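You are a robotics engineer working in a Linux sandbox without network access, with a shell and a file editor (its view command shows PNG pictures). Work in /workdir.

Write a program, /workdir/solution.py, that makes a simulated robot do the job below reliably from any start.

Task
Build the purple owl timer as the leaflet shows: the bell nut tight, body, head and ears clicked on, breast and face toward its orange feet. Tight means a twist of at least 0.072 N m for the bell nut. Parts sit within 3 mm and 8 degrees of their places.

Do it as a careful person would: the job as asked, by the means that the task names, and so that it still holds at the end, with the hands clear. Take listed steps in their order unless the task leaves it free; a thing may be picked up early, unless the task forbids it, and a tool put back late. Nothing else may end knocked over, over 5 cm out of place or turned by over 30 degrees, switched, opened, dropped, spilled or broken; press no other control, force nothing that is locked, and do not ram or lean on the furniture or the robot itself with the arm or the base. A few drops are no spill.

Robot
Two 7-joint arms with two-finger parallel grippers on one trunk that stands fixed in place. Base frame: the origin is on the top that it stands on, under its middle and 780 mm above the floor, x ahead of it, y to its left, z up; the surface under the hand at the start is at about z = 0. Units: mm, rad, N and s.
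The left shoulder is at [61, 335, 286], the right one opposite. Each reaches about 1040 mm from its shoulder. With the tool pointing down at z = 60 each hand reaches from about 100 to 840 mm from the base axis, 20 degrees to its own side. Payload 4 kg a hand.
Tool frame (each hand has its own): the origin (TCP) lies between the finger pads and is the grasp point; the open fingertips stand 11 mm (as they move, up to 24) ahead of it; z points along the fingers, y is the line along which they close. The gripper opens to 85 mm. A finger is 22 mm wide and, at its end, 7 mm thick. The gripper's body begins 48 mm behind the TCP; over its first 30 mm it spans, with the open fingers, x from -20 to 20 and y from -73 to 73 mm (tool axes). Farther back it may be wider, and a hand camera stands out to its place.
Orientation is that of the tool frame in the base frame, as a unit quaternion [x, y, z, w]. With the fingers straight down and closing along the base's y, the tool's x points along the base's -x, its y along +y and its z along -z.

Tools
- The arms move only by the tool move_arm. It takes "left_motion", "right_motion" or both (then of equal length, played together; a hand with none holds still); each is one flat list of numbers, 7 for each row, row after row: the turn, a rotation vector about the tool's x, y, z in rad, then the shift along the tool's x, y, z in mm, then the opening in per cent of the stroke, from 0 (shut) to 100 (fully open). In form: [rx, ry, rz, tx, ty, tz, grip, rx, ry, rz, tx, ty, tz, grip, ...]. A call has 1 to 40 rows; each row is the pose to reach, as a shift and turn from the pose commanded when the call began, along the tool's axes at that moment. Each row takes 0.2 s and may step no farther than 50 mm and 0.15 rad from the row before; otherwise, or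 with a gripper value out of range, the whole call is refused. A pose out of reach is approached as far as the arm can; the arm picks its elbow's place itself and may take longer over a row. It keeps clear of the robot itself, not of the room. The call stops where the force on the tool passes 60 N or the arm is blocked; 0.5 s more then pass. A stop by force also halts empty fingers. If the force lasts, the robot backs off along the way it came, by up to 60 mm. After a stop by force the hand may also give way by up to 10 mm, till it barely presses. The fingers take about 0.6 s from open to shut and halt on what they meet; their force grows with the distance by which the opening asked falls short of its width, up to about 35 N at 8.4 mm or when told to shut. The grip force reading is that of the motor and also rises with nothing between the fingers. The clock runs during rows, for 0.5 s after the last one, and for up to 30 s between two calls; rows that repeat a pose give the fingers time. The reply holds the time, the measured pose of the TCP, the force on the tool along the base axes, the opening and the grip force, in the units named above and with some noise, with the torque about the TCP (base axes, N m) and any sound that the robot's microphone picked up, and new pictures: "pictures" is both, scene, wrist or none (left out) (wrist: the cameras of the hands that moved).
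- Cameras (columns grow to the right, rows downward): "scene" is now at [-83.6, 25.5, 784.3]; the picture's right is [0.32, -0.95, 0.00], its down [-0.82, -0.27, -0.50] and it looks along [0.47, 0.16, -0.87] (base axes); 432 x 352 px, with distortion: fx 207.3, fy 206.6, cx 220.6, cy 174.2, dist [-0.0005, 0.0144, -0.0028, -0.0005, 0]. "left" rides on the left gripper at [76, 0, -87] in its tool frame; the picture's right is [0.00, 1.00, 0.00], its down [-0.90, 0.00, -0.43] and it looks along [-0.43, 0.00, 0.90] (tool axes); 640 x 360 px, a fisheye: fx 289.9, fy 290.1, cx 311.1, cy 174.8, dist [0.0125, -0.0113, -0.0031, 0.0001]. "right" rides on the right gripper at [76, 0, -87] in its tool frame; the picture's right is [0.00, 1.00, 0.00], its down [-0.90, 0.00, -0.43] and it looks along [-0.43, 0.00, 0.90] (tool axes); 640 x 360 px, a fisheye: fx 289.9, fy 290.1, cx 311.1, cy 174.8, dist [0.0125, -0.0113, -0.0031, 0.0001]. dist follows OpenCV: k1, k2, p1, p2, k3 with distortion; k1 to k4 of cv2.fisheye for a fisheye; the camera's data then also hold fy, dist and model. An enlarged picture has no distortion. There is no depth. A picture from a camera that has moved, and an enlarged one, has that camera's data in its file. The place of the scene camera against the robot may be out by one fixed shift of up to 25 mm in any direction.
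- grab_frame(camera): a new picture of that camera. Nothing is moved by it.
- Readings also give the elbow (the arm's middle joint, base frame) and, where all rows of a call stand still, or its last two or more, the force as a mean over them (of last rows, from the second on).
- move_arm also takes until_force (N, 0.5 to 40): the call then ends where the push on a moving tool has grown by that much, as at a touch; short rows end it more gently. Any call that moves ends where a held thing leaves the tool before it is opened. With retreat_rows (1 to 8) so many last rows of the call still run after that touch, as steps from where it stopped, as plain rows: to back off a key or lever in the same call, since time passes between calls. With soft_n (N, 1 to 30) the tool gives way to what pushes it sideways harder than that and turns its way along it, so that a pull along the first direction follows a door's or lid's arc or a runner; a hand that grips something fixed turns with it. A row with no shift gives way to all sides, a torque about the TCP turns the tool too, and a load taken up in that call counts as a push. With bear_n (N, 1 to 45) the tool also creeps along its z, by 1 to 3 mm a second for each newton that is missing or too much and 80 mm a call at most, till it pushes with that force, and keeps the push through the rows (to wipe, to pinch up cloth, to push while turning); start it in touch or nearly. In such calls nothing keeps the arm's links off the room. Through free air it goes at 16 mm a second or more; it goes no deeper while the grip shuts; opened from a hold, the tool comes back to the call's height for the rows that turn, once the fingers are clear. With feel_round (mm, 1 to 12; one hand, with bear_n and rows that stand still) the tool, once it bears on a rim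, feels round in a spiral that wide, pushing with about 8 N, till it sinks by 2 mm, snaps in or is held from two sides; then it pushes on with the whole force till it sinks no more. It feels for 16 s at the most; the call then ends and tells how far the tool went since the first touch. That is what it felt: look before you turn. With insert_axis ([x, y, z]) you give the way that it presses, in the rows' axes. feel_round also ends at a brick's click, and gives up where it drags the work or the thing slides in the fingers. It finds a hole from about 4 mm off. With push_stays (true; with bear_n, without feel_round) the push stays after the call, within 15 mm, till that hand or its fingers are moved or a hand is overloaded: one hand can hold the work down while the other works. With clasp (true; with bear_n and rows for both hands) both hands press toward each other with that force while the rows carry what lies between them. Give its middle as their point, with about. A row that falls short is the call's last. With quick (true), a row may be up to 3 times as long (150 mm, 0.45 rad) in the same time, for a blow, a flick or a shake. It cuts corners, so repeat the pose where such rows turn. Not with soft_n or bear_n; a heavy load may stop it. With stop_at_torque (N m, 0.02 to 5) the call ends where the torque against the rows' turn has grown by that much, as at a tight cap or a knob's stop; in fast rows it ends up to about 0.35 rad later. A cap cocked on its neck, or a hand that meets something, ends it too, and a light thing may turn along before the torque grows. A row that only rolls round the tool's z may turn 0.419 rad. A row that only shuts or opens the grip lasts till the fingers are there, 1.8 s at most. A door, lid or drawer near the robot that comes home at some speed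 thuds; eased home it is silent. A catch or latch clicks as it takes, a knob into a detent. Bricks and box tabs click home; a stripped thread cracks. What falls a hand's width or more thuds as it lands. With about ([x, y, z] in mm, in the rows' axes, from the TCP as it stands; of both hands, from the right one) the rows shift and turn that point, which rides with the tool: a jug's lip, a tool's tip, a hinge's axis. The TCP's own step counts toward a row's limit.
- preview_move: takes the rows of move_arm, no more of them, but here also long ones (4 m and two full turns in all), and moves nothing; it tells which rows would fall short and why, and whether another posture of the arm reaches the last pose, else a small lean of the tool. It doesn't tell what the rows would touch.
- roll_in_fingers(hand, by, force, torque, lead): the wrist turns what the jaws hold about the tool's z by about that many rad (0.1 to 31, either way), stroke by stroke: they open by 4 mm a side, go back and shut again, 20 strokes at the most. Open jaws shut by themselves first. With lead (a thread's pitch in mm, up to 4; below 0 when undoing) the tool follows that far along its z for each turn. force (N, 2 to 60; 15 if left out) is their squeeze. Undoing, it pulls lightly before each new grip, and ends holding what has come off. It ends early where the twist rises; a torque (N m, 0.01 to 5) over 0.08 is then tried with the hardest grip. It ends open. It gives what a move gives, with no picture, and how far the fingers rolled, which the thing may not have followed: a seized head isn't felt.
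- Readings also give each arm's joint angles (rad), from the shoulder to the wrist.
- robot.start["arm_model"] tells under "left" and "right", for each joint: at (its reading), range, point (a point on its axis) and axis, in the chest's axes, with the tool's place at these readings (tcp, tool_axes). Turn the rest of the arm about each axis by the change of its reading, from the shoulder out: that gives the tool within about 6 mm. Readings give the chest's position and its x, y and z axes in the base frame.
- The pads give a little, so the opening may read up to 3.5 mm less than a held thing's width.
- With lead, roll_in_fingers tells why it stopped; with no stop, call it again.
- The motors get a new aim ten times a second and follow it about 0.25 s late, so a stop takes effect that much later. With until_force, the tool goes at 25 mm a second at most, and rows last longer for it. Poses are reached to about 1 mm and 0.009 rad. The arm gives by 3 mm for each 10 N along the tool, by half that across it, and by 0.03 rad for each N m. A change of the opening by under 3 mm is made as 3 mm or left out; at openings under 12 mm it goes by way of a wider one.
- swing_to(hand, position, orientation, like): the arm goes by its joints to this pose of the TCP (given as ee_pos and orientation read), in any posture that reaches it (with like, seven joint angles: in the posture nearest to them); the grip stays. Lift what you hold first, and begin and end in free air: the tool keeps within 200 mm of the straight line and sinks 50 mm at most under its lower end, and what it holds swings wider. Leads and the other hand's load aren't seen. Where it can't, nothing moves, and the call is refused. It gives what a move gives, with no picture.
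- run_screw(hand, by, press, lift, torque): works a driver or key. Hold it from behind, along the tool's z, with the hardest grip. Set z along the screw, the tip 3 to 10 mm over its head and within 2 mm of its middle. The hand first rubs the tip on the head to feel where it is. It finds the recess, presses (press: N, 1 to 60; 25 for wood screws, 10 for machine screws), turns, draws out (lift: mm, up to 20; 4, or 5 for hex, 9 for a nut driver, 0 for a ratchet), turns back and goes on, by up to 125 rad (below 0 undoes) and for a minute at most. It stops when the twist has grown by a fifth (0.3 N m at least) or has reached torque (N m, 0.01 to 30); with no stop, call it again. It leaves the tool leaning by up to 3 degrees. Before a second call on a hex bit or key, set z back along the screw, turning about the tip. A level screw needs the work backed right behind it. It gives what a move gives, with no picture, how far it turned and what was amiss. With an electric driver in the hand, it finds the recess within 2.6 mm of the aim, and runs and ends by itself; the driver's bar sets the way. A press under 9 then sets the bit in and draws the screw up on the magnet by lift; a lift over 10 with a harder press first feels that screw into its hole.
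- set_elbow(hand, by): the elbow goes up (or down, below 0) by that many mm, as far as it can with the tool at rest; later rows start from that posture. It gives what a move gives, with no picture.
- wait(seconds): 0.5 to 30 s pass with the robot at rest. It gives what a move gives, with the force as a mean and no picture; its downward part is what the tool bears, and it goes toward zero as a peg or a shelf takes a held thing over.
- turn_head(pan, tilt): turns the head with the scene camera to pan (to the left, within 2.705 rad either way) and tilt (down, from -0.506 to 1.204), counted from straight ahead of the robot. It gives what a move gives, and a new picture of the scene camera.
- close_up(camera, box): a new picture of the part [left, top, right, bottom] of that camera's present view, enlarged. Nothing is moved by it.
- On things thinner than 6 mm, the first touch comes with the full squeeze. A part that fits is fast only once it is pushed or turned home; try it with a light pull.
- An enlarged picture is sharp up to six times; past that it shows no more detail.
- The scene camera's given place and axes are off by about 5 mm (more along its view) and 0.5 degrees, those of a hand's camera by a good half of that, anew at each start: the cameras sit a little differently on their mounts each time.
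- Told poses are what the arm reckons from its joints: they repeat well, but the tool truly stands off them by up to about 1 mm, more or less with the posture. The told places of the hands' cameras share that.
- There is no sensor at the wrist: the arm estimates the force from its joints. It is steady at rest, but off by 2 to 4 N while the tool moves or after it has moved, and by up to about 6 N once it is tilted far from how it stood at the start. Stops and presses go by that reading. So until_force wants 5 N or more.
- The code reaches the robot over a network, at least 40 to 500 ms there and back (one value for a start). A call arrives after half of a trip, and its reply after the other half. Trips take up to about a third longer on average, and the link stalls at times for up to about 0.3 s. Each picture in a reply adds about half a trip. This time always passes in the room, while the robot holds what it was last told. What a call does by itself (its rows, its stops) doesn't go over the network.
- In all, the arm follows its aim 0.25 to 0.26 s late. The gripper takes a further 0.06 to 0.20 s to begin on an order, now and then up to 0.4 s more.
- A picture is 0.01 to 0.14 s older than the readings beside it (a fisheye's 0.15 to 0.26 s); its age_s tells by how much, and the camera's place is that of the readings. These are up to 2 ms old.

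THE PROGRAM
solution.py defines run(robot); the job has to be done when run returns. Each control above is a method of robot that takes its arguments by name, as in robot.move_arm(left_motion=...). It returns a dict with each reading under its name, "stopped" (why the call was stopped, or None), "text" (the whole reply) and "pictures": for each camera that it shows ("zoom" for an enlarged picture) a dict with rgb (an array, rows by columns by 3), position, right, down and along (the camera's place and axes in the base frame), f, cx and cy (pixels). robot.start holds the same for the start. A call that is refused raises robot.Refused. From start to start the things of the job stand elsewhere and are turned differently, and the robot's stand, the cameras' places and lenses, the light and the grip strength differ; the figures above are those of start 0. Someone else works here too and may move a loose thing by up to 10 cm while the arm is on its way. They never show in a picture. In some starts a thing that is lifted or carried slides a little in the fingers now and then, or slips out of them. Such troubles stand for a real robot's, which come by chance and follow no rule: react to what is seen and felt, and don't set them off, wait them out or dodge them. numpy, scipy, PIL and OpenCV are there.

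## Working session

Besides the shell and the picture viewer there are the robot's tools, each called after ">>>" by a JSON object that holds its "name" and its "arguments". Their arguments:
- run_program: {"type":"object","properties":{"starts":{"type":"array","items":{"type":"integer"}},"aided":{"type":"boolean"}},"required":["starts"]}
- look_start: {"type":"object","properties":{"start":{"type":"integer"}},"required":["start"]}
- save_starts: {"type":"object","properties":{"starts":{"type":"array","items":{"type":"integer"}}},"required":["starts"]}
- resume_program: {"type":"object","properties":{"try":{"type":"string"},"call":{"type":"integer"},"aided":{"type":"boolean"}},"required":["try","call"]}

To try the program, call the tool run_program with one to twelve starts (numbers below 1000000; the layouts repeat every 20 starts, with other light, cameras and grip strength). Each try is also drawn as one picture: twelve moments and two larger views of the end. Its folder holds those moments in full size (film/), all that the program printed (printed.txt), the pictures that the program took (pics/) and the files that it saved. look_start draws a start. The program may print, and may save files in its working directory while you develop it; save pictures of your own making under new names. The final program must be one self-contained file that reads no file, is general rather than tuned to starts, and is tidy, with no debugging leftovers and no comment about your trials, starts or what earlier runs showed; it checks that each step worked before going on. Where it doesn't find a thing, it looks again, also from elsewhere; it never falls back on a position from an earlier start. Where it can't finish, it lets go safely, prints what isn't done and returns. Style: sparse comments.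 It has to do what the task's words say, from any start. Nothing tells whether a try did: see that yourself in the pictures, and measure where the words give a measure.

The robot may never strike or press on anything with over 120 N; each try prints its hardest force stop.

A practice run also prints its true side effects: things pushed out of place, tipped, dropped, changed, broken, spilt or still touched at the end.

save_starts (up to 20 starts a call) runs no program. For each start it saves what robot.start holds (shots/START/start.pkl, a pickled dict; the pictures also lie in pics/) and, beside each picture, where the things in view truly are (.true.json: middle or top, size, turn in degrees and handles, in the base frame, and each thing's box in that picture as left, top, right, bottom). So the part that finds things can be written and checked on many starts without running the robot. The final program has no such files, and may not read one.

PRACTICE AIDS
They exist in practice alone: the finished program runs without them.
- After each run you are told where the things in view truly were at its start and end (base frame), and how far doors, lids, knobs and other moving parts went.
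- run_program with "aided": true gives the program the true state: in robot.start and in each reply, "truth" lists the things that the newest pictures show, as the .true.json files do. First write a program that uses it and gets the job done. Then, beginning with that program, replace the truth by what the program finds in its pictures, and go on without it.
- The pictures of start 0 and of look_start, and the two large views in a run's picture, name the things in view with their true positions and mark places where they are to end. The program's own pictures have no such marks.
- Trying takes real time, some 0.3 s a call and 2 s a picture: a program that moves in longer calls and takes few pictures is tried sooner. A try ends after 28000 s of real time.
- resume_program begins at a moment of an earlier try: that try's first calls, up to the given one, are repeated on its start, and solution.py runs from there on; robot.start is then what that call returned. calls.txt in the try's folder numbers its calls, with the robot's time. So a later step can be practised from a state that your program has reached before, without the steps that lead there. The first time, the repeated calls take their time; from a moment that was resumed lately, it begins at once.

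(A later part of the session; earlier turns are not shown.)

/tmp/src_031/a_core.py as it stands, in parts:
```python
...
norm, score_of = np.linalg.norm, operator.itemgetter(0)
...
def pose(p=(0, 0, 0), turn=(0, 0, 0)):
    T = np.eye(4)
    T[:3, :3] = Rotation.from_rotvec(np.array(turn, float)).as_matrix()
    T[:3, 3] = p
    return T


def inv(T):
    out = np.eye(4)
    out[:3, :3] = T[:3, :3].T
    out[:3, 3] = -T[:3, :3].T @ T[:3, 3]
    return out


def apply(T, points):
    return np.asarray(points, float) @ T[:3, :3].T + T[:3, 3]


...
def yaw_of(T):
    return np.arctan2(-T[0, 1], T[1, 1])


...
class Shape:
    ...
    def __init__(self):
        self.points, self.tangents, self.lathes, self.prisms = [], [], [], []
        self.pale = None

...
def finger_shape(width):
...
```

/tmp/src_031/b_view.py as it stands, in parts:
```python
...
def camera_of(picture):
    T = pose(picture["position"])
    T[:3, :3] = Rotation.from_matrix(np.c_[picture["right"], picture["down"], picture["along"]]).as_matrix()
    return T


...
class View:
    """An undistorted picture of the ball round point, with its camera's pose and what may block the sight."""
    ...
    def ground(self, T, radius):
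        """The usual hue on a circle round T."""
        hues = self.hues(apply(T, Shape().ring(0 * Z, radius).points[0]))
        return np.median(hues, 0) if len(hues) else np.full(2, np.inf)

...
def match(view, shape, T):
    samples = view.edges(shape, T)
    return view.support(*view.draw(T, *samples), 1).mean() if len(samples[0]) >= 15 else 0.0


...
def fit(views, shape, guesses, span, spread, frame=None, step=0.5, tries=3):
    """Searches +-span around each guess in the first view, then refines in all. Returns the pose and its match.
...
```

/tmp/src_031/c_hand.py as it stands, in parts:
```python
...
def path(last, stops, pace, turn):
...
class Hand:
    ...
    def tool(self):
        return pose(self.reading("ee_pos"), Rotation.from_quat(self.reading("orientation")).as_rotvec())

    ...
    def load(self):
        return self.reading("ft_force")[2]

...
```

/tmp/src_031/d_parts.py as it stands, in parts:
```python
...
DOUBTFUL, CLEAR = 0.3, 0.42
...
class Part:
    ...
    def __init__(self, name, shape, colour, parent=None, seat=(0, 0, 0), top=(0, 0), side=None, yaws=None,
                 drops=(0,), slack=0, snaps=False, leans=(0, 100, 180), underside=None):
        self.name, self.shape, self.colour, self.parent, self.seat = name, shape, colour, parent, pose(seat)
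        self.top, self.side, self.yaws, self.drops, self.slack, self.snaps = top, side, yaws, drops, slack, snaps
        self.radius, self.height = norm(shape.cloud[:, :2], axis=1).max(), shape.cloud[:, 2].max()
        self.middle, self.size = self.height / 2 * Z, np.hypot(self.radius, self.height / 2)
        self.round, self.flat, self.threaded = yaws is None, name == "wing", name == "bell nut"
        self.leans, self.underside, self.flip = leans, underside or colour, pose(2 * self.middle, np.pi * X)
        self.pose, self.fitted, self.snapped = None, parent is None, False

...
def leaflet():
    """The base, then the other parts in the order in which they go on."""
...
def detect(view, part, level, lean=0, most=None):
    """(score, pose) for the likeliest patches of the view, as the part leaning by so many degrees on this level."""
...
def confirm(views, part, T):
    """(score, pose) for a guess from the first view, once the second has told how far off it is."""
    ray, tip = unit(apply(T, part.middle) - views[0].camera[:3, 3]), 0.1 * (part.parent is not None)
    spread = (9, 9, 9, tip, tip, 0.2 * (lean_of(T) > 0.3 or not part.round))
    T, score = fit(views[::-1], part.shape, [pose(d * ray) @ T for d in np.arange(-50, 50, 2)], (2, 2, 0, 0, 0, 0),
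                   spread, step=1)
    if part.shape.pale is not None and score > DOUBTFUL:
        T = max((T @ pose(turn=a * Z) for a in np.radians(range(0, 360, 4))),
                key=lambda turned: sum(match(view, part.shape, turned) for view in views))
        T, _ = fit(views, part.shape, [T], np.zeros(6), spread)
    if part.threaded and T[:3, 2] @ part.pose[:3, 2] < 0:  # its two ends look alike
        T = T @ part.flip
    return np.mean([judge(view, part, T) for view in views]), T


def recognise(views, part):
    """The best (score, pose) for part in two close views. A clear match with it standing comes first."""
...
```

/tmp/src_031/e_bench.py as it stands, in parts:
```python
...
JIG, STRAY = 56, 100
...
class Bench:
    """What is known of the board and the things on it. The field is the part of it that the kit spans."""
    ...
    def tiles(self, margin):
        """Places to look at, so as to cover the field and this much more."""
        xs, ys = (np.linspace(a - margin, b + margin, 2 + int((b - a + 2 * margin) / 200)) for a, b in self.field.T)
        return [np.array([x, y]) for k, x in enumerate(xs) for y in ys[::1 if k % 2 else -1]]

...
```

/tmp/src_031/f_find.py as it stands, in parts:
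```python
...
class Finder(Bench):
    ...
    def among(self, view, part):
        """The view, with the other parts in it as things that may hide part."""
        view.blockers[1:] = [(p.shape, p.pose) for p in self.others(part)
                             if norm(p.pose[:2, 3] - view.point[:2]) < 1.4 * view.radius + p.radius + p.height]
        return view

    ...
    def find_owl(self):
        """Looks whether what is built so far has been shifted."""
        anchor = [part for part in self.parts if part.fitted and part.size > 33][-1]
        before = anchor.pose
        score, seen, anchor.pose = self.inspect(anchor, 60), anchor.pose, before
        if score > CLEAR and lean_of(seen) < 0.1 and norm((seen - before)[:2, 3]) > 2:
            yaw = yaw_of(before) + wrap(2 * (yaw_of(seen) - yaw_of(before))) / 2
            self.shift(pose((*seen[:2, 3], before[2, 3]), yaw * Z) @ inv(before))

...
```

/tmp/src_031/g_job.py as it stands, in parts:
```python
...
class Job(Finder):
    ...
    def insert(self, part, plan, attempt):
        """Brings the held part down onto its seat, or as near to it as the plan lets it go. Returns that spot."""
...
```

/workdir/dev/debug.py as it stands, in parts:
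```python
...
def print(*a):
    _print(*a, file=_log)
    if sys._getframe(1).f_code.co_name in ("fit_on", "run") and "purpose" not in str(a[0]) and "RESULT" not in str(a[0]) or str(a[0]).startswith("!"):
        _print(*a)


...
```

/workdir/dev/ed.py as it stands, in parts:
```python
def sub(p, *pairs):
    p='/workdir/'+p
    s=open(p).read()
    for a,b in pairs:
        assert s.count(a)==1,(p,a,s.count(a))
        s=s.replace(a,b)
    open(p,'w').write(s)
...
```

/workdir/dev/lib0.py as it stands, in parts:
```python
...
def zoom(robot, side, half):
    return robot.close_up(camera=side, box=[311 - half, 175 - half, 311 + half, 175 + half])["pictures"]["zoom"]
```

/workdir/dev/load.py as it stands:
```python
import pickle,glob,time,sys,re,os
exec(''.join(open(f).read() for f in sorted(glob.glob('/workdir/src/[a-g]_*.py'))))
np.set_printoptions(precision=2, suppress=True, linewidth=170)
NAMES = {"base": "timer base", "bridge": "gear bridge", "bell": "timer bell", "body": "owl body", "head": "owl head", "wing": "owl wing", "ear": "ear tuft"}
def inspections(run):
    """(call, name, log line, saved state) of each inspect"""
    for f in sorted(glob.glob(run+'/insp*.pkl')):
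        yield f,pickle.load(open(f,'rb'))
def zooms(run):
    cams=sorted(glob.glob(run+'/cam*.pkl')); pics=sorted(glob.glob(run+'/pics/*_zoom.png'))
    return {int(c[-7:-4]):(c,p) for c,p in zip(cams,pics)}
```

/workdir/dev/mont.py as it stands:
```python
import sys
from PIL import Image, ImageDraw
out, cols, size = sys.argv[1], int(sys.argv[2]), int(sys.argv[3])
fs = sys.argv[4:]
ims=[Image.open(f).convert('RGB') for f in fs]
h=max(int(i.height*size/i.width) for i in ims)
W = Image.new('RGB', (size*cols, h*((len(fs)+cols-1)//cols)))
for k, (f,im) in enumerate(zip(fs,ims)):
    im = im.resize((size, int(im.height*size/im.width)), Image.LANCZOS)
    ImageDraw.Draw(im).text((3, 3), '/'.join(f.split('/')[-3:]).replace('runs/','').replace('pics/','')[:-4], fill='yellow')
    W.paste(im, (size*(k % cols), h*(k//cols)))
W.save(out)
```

View /tmp/m.png

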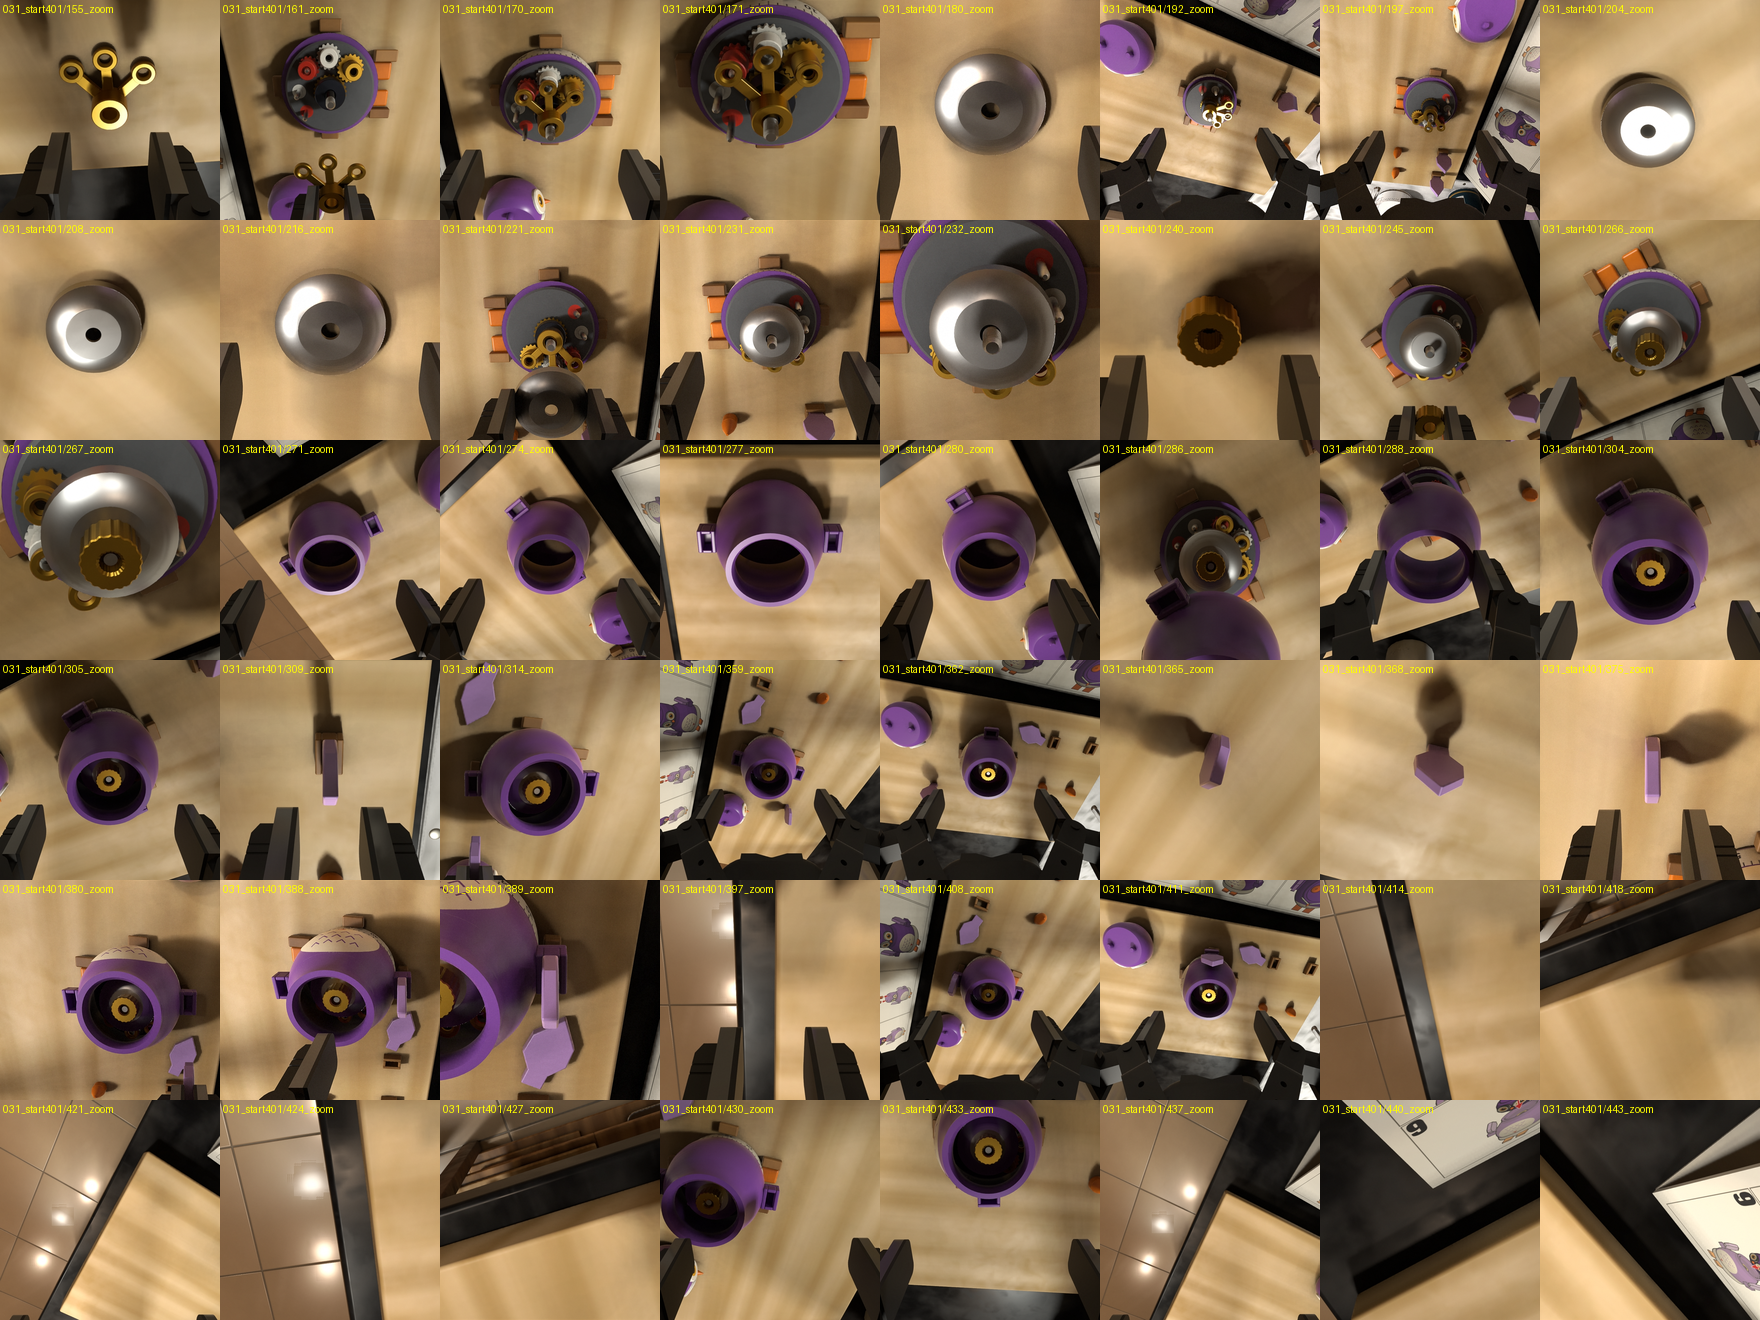

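```bash
cd /workdir; python dev/mont.py /tmp/m.png 6 300 $(ls runs/031_start401/pics/*zoom*.png | sed -n 1,18p); cat dev/replay.py; sed -n 1,50p runs/031_start401/calls.txt | tr '\n' ';'; ls runs/031_start401/pics | head -40 | tr '\n' ' '; cat runs/031_start401/pics/011_zoom.json
```

```text
exec(open("/workdir/dev/load.py").read())
from multiprocessing import Pool
def setup(f, name=None):
    d = pickle.load(open("/workdir/runs/" + f, "rb"))
    job = Finder.__new__(Finder); Bench.__init__(job)
    for p, T, fitted in zip(job.parts, d["poses"], d["fitted"]):
        p.pose, p.fitted = T, fitted
    job.board, job.field, job.fixtures = d["board"], d["field"], d["fixtures"]
    part = job.parts[d["index"]] if name is None else next(p for p in job.parts if p.name == name)
    t = min([t for t in d["truth"] if t["name"] == NAMES.get(part.name, part.name)] or [None], key=lambda t: t and norm(np.array(t["centre"]) - d["views"][0][4]))
    if name:
        job.parts[d["index"]].pose = None
        part.pose = pose(np.array(t["centre"]) - part.middle + (2, -2, 0))
    views = [job.among(View(dict(p, rgb=cv2.imdecode(p["rgb"], 1)), c, tool, w, point if name is None else np.array(t["centre"]), r), part) for p, c, tool, w, point, r in d["views"]]
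    return job, part, views, t, d
def one(case):
    f, *name = case.split(":")
    job, part, views, t, d = setup(f, *name)
    if part is job.base: return ""
    out, t0 = [], time.process_time()
    def spy(view, p, T, j=judge):
        s = j(view, p, T)
        if "confirm" in (sys._getframe(2).f_code.co_name, sys._getframe(1).f_code.co_name): out.append((s, T))
        return s
    g = globals(); old = g["judge"]; g["judge"] = spy
    s, T = recognise(views, part)
    g["judge"] = old
    hyp = [((a[0] + b[0]) / 2, a[1]) for a, b in zip(out[::2], out[1::2])]
    best = [max([h for h, P in hyp if lo <= np.degrees(lean_of(P)) < hi] or [0]) for lo, hi in ((0, 45), (45, 140), (140, 181))]
    off = apply(T, part.middle) - t["centre"] if t else np.full(3, 999)
    good = norm(off) < (6 if part.name != "bridge" else 13) and abs(np.degrees(lean_of(T)) - t["tilt"]) < 10
    return f"{'ok ' if good else 'BAD'} {case[9:]:32s} {part.name:14s} tilt {t and t['tilt']} got {s:.2f} lean {np.degrees(lean_of(T)):.0f} off {off.round(0)} by class {np.round(best, 2)} taken {job.taken(part, T)} {time.process_time() - t0:.1f}s"
if __name__ == "__main__":
    cases = sys.argv[1:] or [l.split()[0] for l in open("/tmp/index.txt") if "THERE" in l] + ["021_start128/insp4685.pkl:spring barrel", "021_start128/insp337.pkl:spring barrel"]
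    with Pool(2) as pool:
        for line in pool.imap(one, cases):
            if line: print(line, flush=True)
1 0.9 s move_arm;2 3.7 s move_arm;3 10.9 s swing_to;4 12.0 s move_arm;5 15.5 s move_arm;6 25.3 s swing_to;7 25.6 s preview_move;8 28.8 s move_arm;9 29.1 s close_up;10 29.7 s preview_move;11 32.8 s move_arm;12 33.0 s close_up;13 33.5 s preview_move;14 36.0 s move_arm;15 36.3 s close_up;16 36.8 s preview_move;17 39.1 s move_arm;18 39.4 s close_up;19 39.8 s preview_move;20 42.1 s move_arm;21 42.4 s close_up;22 42.8 s preview_move;23 45.2 s move_arm;24 45.5 s close_up;25 46.1 s preview_move;26 48.3 s move_arm;27 48.6 s close_up;28 49.1 s preview_move;29 51.3 s move_arm;30 51.6 s close_up;31 71.1 s preview_move;32 74.6 s move_arm;33 76.1 s move_arm;34 76.4 s close_up;35 78.0 s preview_move;36 81.9 s move_arm;37 82.2 s close_up;38 82.7 s preview_move;39 86.3 s move_arm;40 86.7 s close_up;41 118.3 s move_arm;42 122.3 s move_arm;43 126.7 s swing_to;44 127.0 s preview_move;45 133.8 s move_arm;46 135.4 s move_arm;47 135.7 s close_up;48 137.4 s preview_move;49 143.2 s move_arm;50 146.2 s move_arm;000_left.json 000_left.png 000_right.json 000_right.png 000_scene.json 000_scene.png 011_zoom.json 011_zoom.png 015_zoom.json 015_zoom.png 018_zoom.json 018_zoom.png 022_zoom.json 022_zoom.png 025_zoom.json 025_zoom.png 029_zoom.json 029_zoom.png 032_zoom.json 032_zoom.png 036_zoom.json 036_zoom.png 042_zoom.json 042_zoom.png 046_zoom.json 046_zoom.png 049_zoom.json 049_zoom.png 059_zoom.json 059_zoom.png 064_zoom.json 064_zoom.png 070_zoom.json 070_zoom.png 080_zoom.json 080_zoom.png 081_zoom.json 081_zoom.png 087_zoom.json 087_zoom.png {"position": [295.1, 467.7, 360.1], "right": [0.5061, -0.8624, -0.0048], "down": [-0.7776, -0.4587, 0.4301], "along": [-0.3731, -0.2139, -0.9028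], "f": 691.6, "cx": 317.0, "cy": 512.2, "age_s": 0.166}
```

View /tmp/m.png

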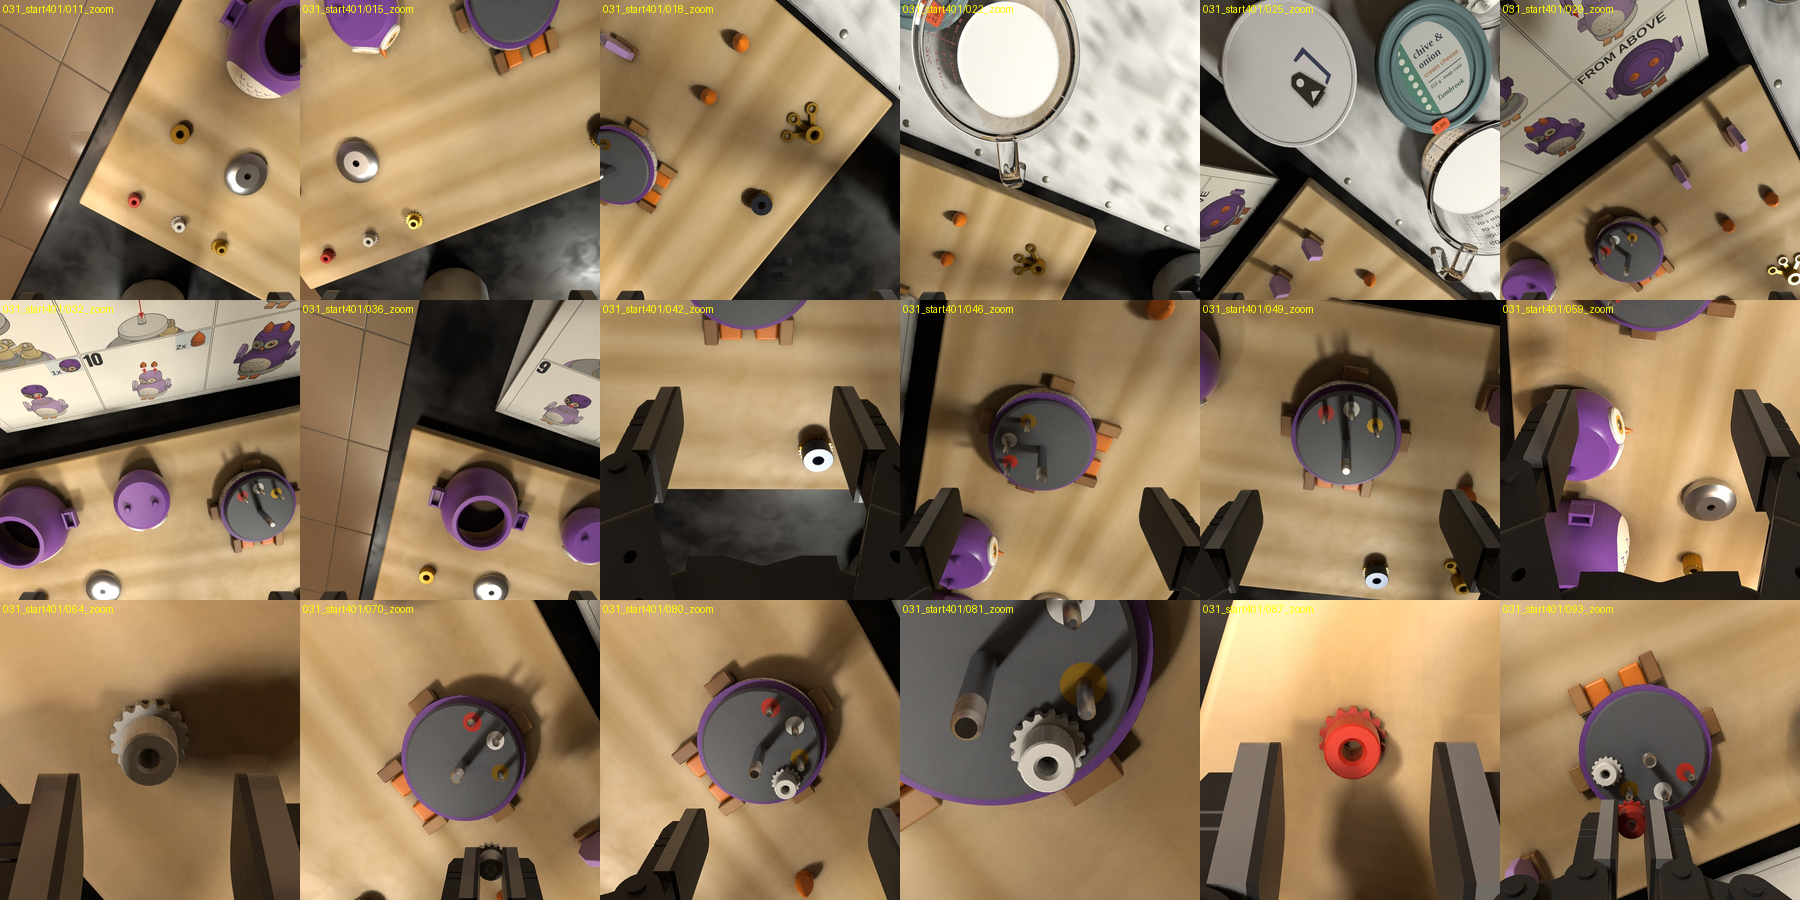

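```bash
cd /workdir; cat dev/load.py; ls shots | tr '\n' ' '; cat > dev/t13.py <<'E'
exec(open("/workdir/dev/load.py").read())
import json, glob
start = pickle.load(open(sorted(glob.glob("/workdir/shots/*/start.pkl"))[0], "rb"))
tool0 = pose(start["left_ee_pos"], Rotation.from_quat(start["left_orientation"]).as_rotvec())
told = inv(tool0) @ camera_of(start["pictures"]["left"])
def pic(f):
    return dict(json.load(open(f[:-3] + "json")), rgb=cv2.imread(f)[:, :, ::-1].copy())
def mount_from(f):
    p = pic(f); tool = camera_of(p) @ inv(told)
    view, fingers = View(p, tool @ told, tool, 60.3, apply(tool, 5 * Z), 44), finger_shape(60.3)
    view.blockers, fingers.prisms = [], []
    seen, score = fit([view], fingers, [view.tool], (9, 9, 13, 0, 0, 0), (4, 4, 6, 0.005, 0.005, 0.005), frame=view.camera, step=0.8, tries=6)
    return inv(seen) @ view.camera, score
def base_views(run):
    fs = sorted(glob.glob(f"/workdir/runs/{run}/pics/*zoom.png"))
    mount, score = mount_from(fs[8])
    base = leaflet()[0]; views = []
    for f in fs[9:11]:
        p = pic(f); tool = camera_of(p) @ inv(told)
        views.append(View(p, tool @ mount, tool, 85, np.r_[tool[:2, 3], 60], base.size + 25))
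    return base, views, score, fs
show = lambda T: f"{T[:3, 3].round(1)} yaw {np.degrees(yaw_of(T)):.1f}"
if __name__ == "__main__":
    base, views, score, fs = base_views("031_start401")
    print("calibration", score)
    for f in fs[:8]:
        p = pic(f); tool = camera_of(p) @ inv(told)
        v = View(p, tool @ told, tool, 85, np.r_[tool[:2, 3], 30], 130)
        for s, T in detect(v, base, 30):
            if s > 0.2: print(f[-12:], round(s, 2), show(T))
    for z in (28, 30, 32, 36):
        base.pose = pose((343, 163, z))
        s, T = confirm(views, base, base.pose); print("z", z, "confirm", round(s, 2), show(T))
        for pair in (views, views[::-1]):
            for s0, T0 in detect(pair[0], base, z, 0, most=3):
                s, T = confirm(pair, base, T0); print("   ", round(s0, 2), show(T0), "->", round(s, 2), show(T))
E
python dev/t13.py
```

```text
import pickle,glob,time,sys,re,os
exec(''.join(open(f).read() for f in sorted(glob.glob('/workdir/src/[a-g]_*.py'))))
np.set_printoptions(precision=2, suppress=True, linewidth=170)
NAMES = {"base": "timer base", "bridge": "gear bridge", "bell": "timer bell", "body": "owl body", "head": "owl head", "wing": "owl wing", "ear": "ear tuft"}
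def inspections(run):
    """(call, name, log line, saved state) of each inspect"""
    for f in sorted(glob.glob(run+'/insp*.pkl')):
        yield f,pickle.load(open(f,'rb'))
def zooms(run):
    cams=sorted(glob.glob(run+'/cam*.pkl')); pics=sorted(glob.glob(run+'/pics/*_zoom.png'))
    return {int(c[-7:-4]):(c,p) for c,p in zip(cams,pics)}
0 1 10 11 12 13 14 15 16 17 18 19 2 3 4 5 6 7 8 9 calibration 0.8401135153575208
025_zoom.png 0.21 [ 394.9 -184.3   30. ] yaw 14.7
029_zoom.png 0.66 [339.8 161.6  30. ] yaw 0.4
032_zoom.png 0.68 [340.7 159.   30. ] yaw 0.3
z 28 confirm 0.7 [344.6 161.4  36.9] yaw 0.4
    0.4 [341.3 166.   28. ] yaw 1.4 -> 0.7 [344.6 161.4  36.9] yaw 0.3
    0.4 [342.6 161.   28. ] yaw 0.3 -> 0.7 [344.6 161.4  36.9] yaw 0.3
z 30 confirm 0.7 [344.6 161.4  36.9] yaw 0.4
    0.42 [342.1 164.9  30. ] yaw -85.5 -> 0.54 [344.6 161.4  36.9] yaw -84.6
    0.45 [343.1 161.1  30. ] yaw 0.2 -> 0.7 [344.6 161.4  36.9] yaw 0.3
z 32 confirm 0.7 [344.7 161.4  37. ] yaw 0.3
    0.53 [344.3 163.1  32. ] yaw 1.0 -> 0.7 [344.6 161.4  37. ] yaw 0.4
    0.52 [343.5 161.2  32. ] yaw 0.3 -> 0.7 [344.6 161.4  36.9] yaw 0.3
z 36 confirm 0.7 [344.7 161.4  37. ] yaw 0.4
    0.68 [344.6 161.9  36. ] yaw 0.5 -> 0.7 [344.7 161.4  36.9] yaw 0.3
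    0.71 [344.4 161.3  36. ] yaw 0.3 -> 0.7 [344.6 161.4  36.9] yaw 0.3
```

```bash
cd /workdir; cat > dev/t14.py <<'E'
__name__ = "x"
exec(open("/workdir/dev/t13.py").read())
from multiprocessing import Pool
def one(run):
    try:
        base, views, score, fs = base_views(run)
        seen = []
        for f in fs[:8]:
            p = pic(f); tool = camera_of(p) @ inv(told)
            if norm(tool[:2, 3] - views[0].point[:2]) < 190:
                seen += detect(View(p, tool @ told, tool, 85, np.r_[tool[:2, 3], 30], 130), base, 30)
        s0, base.pose = max(seen, key=score_of)
        t0 = time.process_time()
        first = confirm(views, base, base.pose)
        s, T = recognise(views, base)
        dt = time.process_time() - t0
        angles = np.arange(0, 360, 4)
        m = np.array([np.mean([match(v, base.shape, T @ pose(turn=a * Z)) for v in views]) for a in np.radians(angles)])
        far = (angles > 10) & (angles < 350)
        return f"{run} survey {s0:.2f} {show(base.pose)} first {first[0]:.2f} -> {s:.2f} {show(T)} next best {m[far].max():.2f} at {angles[far][m[far].argmax()]} {dt:.0f}s"
    except Exception as e:
        return f"{run} {e!r}"
if sys.argv[1:]:
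    for r in sys.argv[1:]: print(one(r), flush=True)
E
nproc; python dev/t14.py 031_start401
python - <<'E'
import sys
sys.path.insert(0,"dev")
from ed import sub
sub('src/d_parts.py',
('''    if part.shape.pale is not None and score > DOUBTFUL:
''','''    if part.large and score > DOUBTFUL:  # its round outline fits at any turn
'''),
('''        self.round, self.flat, self.threaded = yaws is None, name == "wing", name == "bell nut"
''','''        self.round, self.large = yaws is None, self.size > 33
        self.flat, self.threaded = name == "wing", name == "bell nut"
'''))
sub('src/f_find.py',('part.fitted and part.size > 33','part.fitted and part.large'))
E
python dev/t14.py 031_start401
```

```text
2
031_start401 survey 0.68 [340.7 159.   30. ] yaw 0.3 first 0.53 -> 0.54 [344.6 161.4  36.9] yaw -84.6 next best 0.69 at 84 3s
031_start401 survey 0.68 [340.7 159.   30. ] yaw 0.3 first 0.70 -> 0.70 [344.6 161.4  36.9] yaw 0.4 next best 0.58 at 312 6s
```

```bash
cd /workdir; ls runs | grep -E "^0(29|30|31)_" > /tmp/rl; (head -18 /tmp/rl | xargs python dev/t14.py > /tmp/o1.txt 2>&1 &) ; (tail -n +19 /tmp/rl | xargs python dev/t14.py > /tmp/o2.txt 2>&1 &) ; python dev/mont.py /tmp/m.png 10 190 $(ls runs/031_start401/pics/*zoom*.png | sed -n '77,135p'); sed -n 255,285p runs/031_start401/calls.txt | tr '\n' ';'
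```

```text
255 710.6 s move_arm;256 712.0 s move_arm;257 713.4 s move_arm;258 714.8 s move_arm;259 716.1 s move_arm;260 717.2 s move_arm;261 718.8 s move_arm;262 720.0 s move_arm;263 721.0 s move_arm;264 722.9 s move_arm;265 723.2 s close_up;266 723.8 s close_up;267 724.6 s preview_move;268 727.8 s move_arm;269 729.6 s move_arm;270 729.8 s close_up;271 731.7 s move_arm;272 733.7 s move_arm;273 735.4 s move_arm;274 739.9 s move_arm;275 740.2 s close_up;276 742.4 s move_arm;277 743.6 s move_arm;278 747.3 s move_arm;279 748.8 s move_arm;280 750.2 s move_arm;281 751.4 s move_arm;282 753.5 s move_arm;283 755.0 s move_arm;284 756.4 s move_arm;285 757.5 s move_arm;
```

View /tmp/m.png

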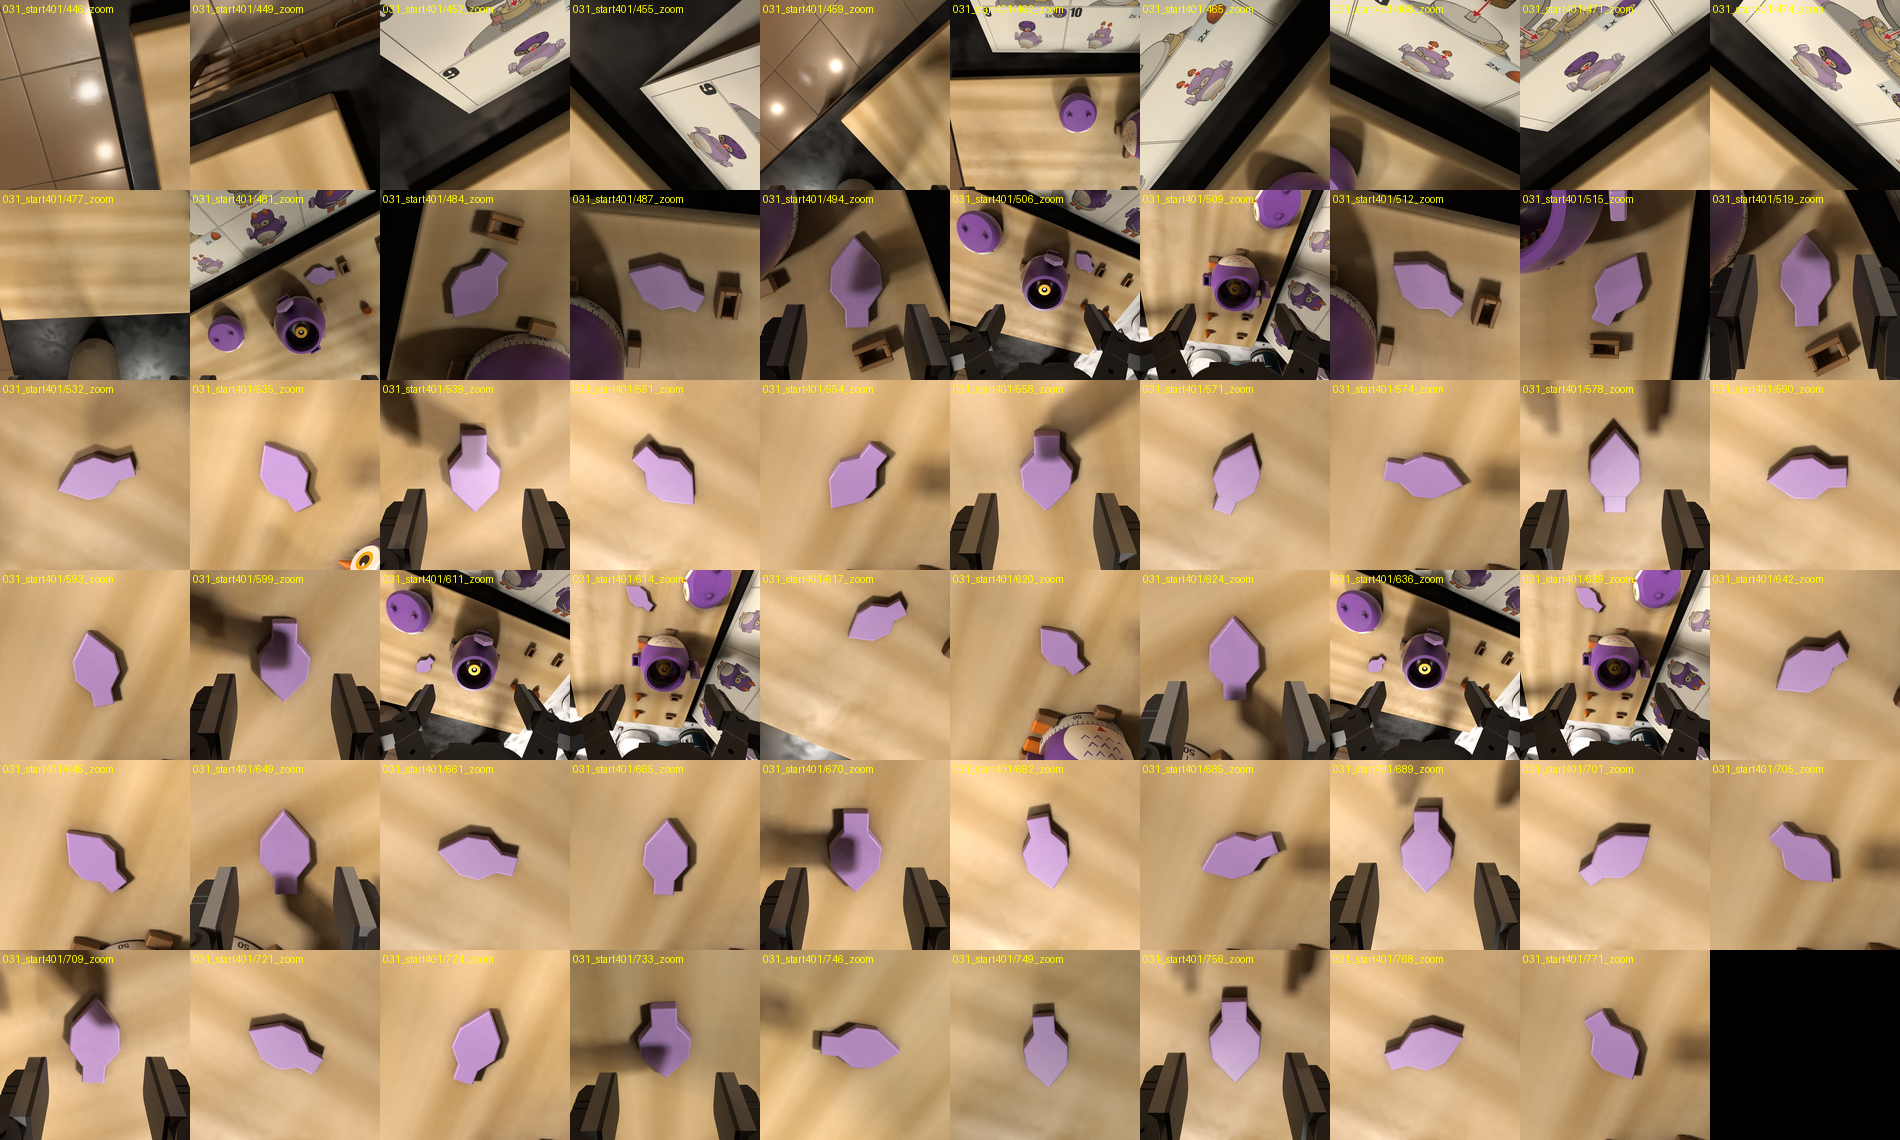

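```bash
cd /workdir; cat > dev/t15.py <<'E'
__name__ = "x"
exec(open("/workdir/dev/t13.py").read())
def stock(run, names=("wing",)):
    base, close, score, fs = base_views(run)
    mount, _ = mount_from(fs[8])
    job = Finder.__new__(Finder); Bench.__init__(job)
    views = []
    for f, place in zip(fs[:8], job.tiles(0)):
        p = pic(f); tool = camera_of(p) @ inv(told)
        views.append(View(p, tool @ mount, tool, 85, np.r_[place, 30], 130))
    job.base.pose = pose((*close[0].point[:2], 36))
    T = max(detect(close[1], base, 36, 0, most=3), key=score_of)[1]
    s, T = confirm(close, base, T)
    job.base.pose = pose(T[:3, 3], yaw_of(T) * Z); job.board = T[2, 3]
    return job, views
if sys.argv[1:]:
  for run in sys.argv[1:]:
    job, views = stock(run)
    wood = min(views, key=lambda view: norm(view.point - job.base.pose[:3, 3])).ground(job.base.pose, JIG + 12)
    kind = next(p for p in job.parts if p.flat)
    print(run, show(job.base.pose), wood)
    for k, view in enumerate(views):
        for s, T in detect(job.among(view, kind), kind, job.board):
            if s > 0.25: print("  ", k, round(s, 2), show(T), "ground", round(norm(view.ground(T, kind.radius + 10) - wood), 3))
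E
python dev/t15.py 031_start401; cat /tmp/o1.txt /tmp/o2.txt
```

```text
031_start401 [344.6 161.4  36.9] yaw 0.3 [0.17 0.33]
   0 0.26 [146.5 500.4  36.9] yaw -0.4 ground 0.112
   0 0.33 [336.9 483.7  36.9] yaw 0.3 ground 0.056
   2 0.28 [309.8 171.4  36.9] yaw -102.1 ground 0.016
   4 0.5 [384.4   5.5  36.9] yaw -177.5 ground 0.025
   4 0.4 [491.   38.5  36.9] yaw -106.4 ground 0.314
   4 0.32 [457.8  39.7  36.9] yaw 88.4 ground 0.307
   4 0.32 [ 485.  -129.7   36.9] yaw -1.2 ground 0.326
   5 0.33 [463.3 134.1  36.9] yaw -87.1 ground 0.283
   5 0.59 [385.4   6.9  36.9] yaw -0.4 ground 0.036
   6 0.25 [506.8 301.6  36.9] yaw 89.2 ground 0.256
   7 0.29 [498.8 338.5  36.9] yaw 103.2 ground 0.262
   7 0.39 [383.4 441.4  36.9] yaw -179.7 ground 0.048
   7 0.26 [347.6 408.4  36.9] yaw -139.7 ground 0.374
   7 0.25 [347.8 408.7  36.9] yaw -140.4 ground 0.37
029_start313 survey 0.68 [344.4  66.7  30. ] yaw -0.1 first 0.70 -> 0.70 [345.2  62.   35.9] yaw 0.4 next best 0.57 at 312 4s
029_start314 survey 0.53 [398.7 162.4  30. ] yaw 0.7 first 0.34 -> 0.63 [394.6 162.6  36.2] yaw 0.2 next best 0.54 at 312 4s
029_start315 survey 0.66 [340.2  61.4  30. ] yaw 0.2 first 0.68 -> 0.68 [344.1  63.   36.2] yaw 0.2 next best 0.56 at 312 5s
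030_start330 survey 0.70 [345.7  61.7  30. ] yaw -0.0 first 0.69 -> 0.69 [345.2  62.2  36.4] yaw 0.2 next best 0.57 at 312 6s
030_start331 survey 0.71 [344.4  63.9  30. ] yaw 0.1 first 0.69 -> 0.69 [344.7  62.1  36.5] yaw 0.3 next best 0.58 at 312 5s
```

```bash
cd /workdir; cat /tmp/o1.txt /tmp/o2.txt | tail -60; ls src; wc -l src/*; pgrep -af python | head; nproc
```

```text
029_start313 survey 0.68 [344.4  66.7  30. ] yaw -0.1 first 0.70 -> 0.70 [345.2  62.   35.9] yaw 0.4 next best 0.57 at 312 4s
029_start314 survey 0.53 [398.7 162.4  30. ] yaw 0.7 first 0.34 -> 0.63 [394.6 162.6  36.2] yaw 0.2 next best 0.54 at 312 4s
029_start315 survey 0.66 [340.2  61.4  30. ] yaw 0.2 first 0.68 -> 0.68 [344.1  63.   36.2] yaw 0.2 next best 0.56 at 312 5s
029_start316 survey 0.56 [341.   60.4  30. ] yaw 0.4 first 0.69 -> 0.69 [344.7  61.8  36.7] yaw 0.4 next best 0.57 at 312 5s
029_start317 survey 0.54 [351.  61.  30.] yaw 0.7 first 0.34 -> 0.66 [344.7  60.9  36.4] yaw 0.3 next best 0.54 at 312 5s
030_start330 survey 0.70 [345.7  61.7  30. ] yaw -0.0 first 0.69 -> 0.69 [345.2  62.2  36.4] yaw 0.2 next best 0.57 at 312 6s
030_start331 survey 0.71 [344.4  63.9  30. ] yaw 0.1 first 0.69 -> 0.69 [344.7  62.1  36.5] yaw 0.3 next best 0.58 at 312 5s
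030_start332 survey 0.67 [393. 119.  30.] yaw -0.3 first 0.66 -> 0.66 [394.2 112.6  36.1] yaw 0.2 next best 0.55 at 312 6s
030_start339 survey 0.67 [344.3 112.4  30. ] yaw 0.2 first 0.66 -> 0.66 [344.6 111.5  37.4] yaw -0.0 next best 0.56 at 312 4s
030_start341 survey 0.52 [340.2 165.3  30. ] yaw 0.3 first 0.69 -> 0.69 [345.2 162.2  36.3] yaw 0.2 next best 0.57 at 312 4s
a_core.py
b_view.py
c_hand.py
d_parts.py
e_bench.py
f_find.py
g_job.py
  293 src/a_core.py
  175 src/b_view.py
  200 src/c_hand.py
  174 src/d_parts.py
  168 src/e_bench.py
  191 src/f_find.py
  258 src/g_job.py
 1459 total
21835 xargs python dev/t14.py
21838 xargs python dev/t14.py
2
```

```bash
cd /workdir; cat dev/t15.py; diff -r src /tmp/src_031
```

```text
__name__ = "x"
exec(open("/workdir/dev/t13.py").read())
def stock(run, names=("wing",)):
    base, close, score, fs = base_views(run)
    mount, _ = mount_from(fs[8])
    job = Finder.__new__(Finder); Bench.__init__(job)
    views = []
    for f, place in zip(fs[:8], job.tiles(0)):
        p = pic(f); tool = camera_of(p) @ inv(told)
        views.append(View(p, tool @ mount, tool, 85, np.r_[place, 30], 130))
    job.base.pose = pose((*close[0].point[:2], 36))
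    T = max(detect(close[1], base, 36, 0, most=3), key=score_of)[1]
    s, T = confirm(close, base, T)
    job.base.pose = pose(T[:3, 3], yaw_of(T) * Z); job.board = T[2, 3]
    return job, views
if sys.argv[1:]:
  for run in sys.argv[1:]:
    job, views = stock(run)
    wood = min(views, key=lambda view: norm(view.point - job.base.pose[:3, 3])).ground(job.base.pose, JIG + 12)
    kind = next(p for p in job.parts if p.flat)
    print(run, show(job.base.pose), wood)
    for k, view in enumerate(views):
        for s, T in detect(job.among(view, kind), kind, job.board):
            if s > 0.25: print("  ", k, round(s, 2), show(T), "ground", round(norm(view.ground(T, kind.radius + 10) - wood), 3))
diff -r src/d_parts.py /tmp/src_031/d_parts.py
48,49c48
<         self.round, self.large = yaws is None, self.size > 33
<         self.flat, self.threaded = name == "wing", name == "bell nut"
---
>         self.round, self.flat, self.threaded = yaws is None, name == "wing", name == "bell nut"
156c155
<     if part.large and score > DOUBTFUL:  # its round outline fits at any turn
---
>     if part.shape.pale is not None and score > DOUBTFUL:
diff -r src/f_find.py /tmp/src_031/f_find.py
158c158
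<         anchor = [part for part in self.parts if part.fitted and part.large][-1]
---
>         anchor = [part for part in self.parts if part.fitted and part.size > 33][-1]
```

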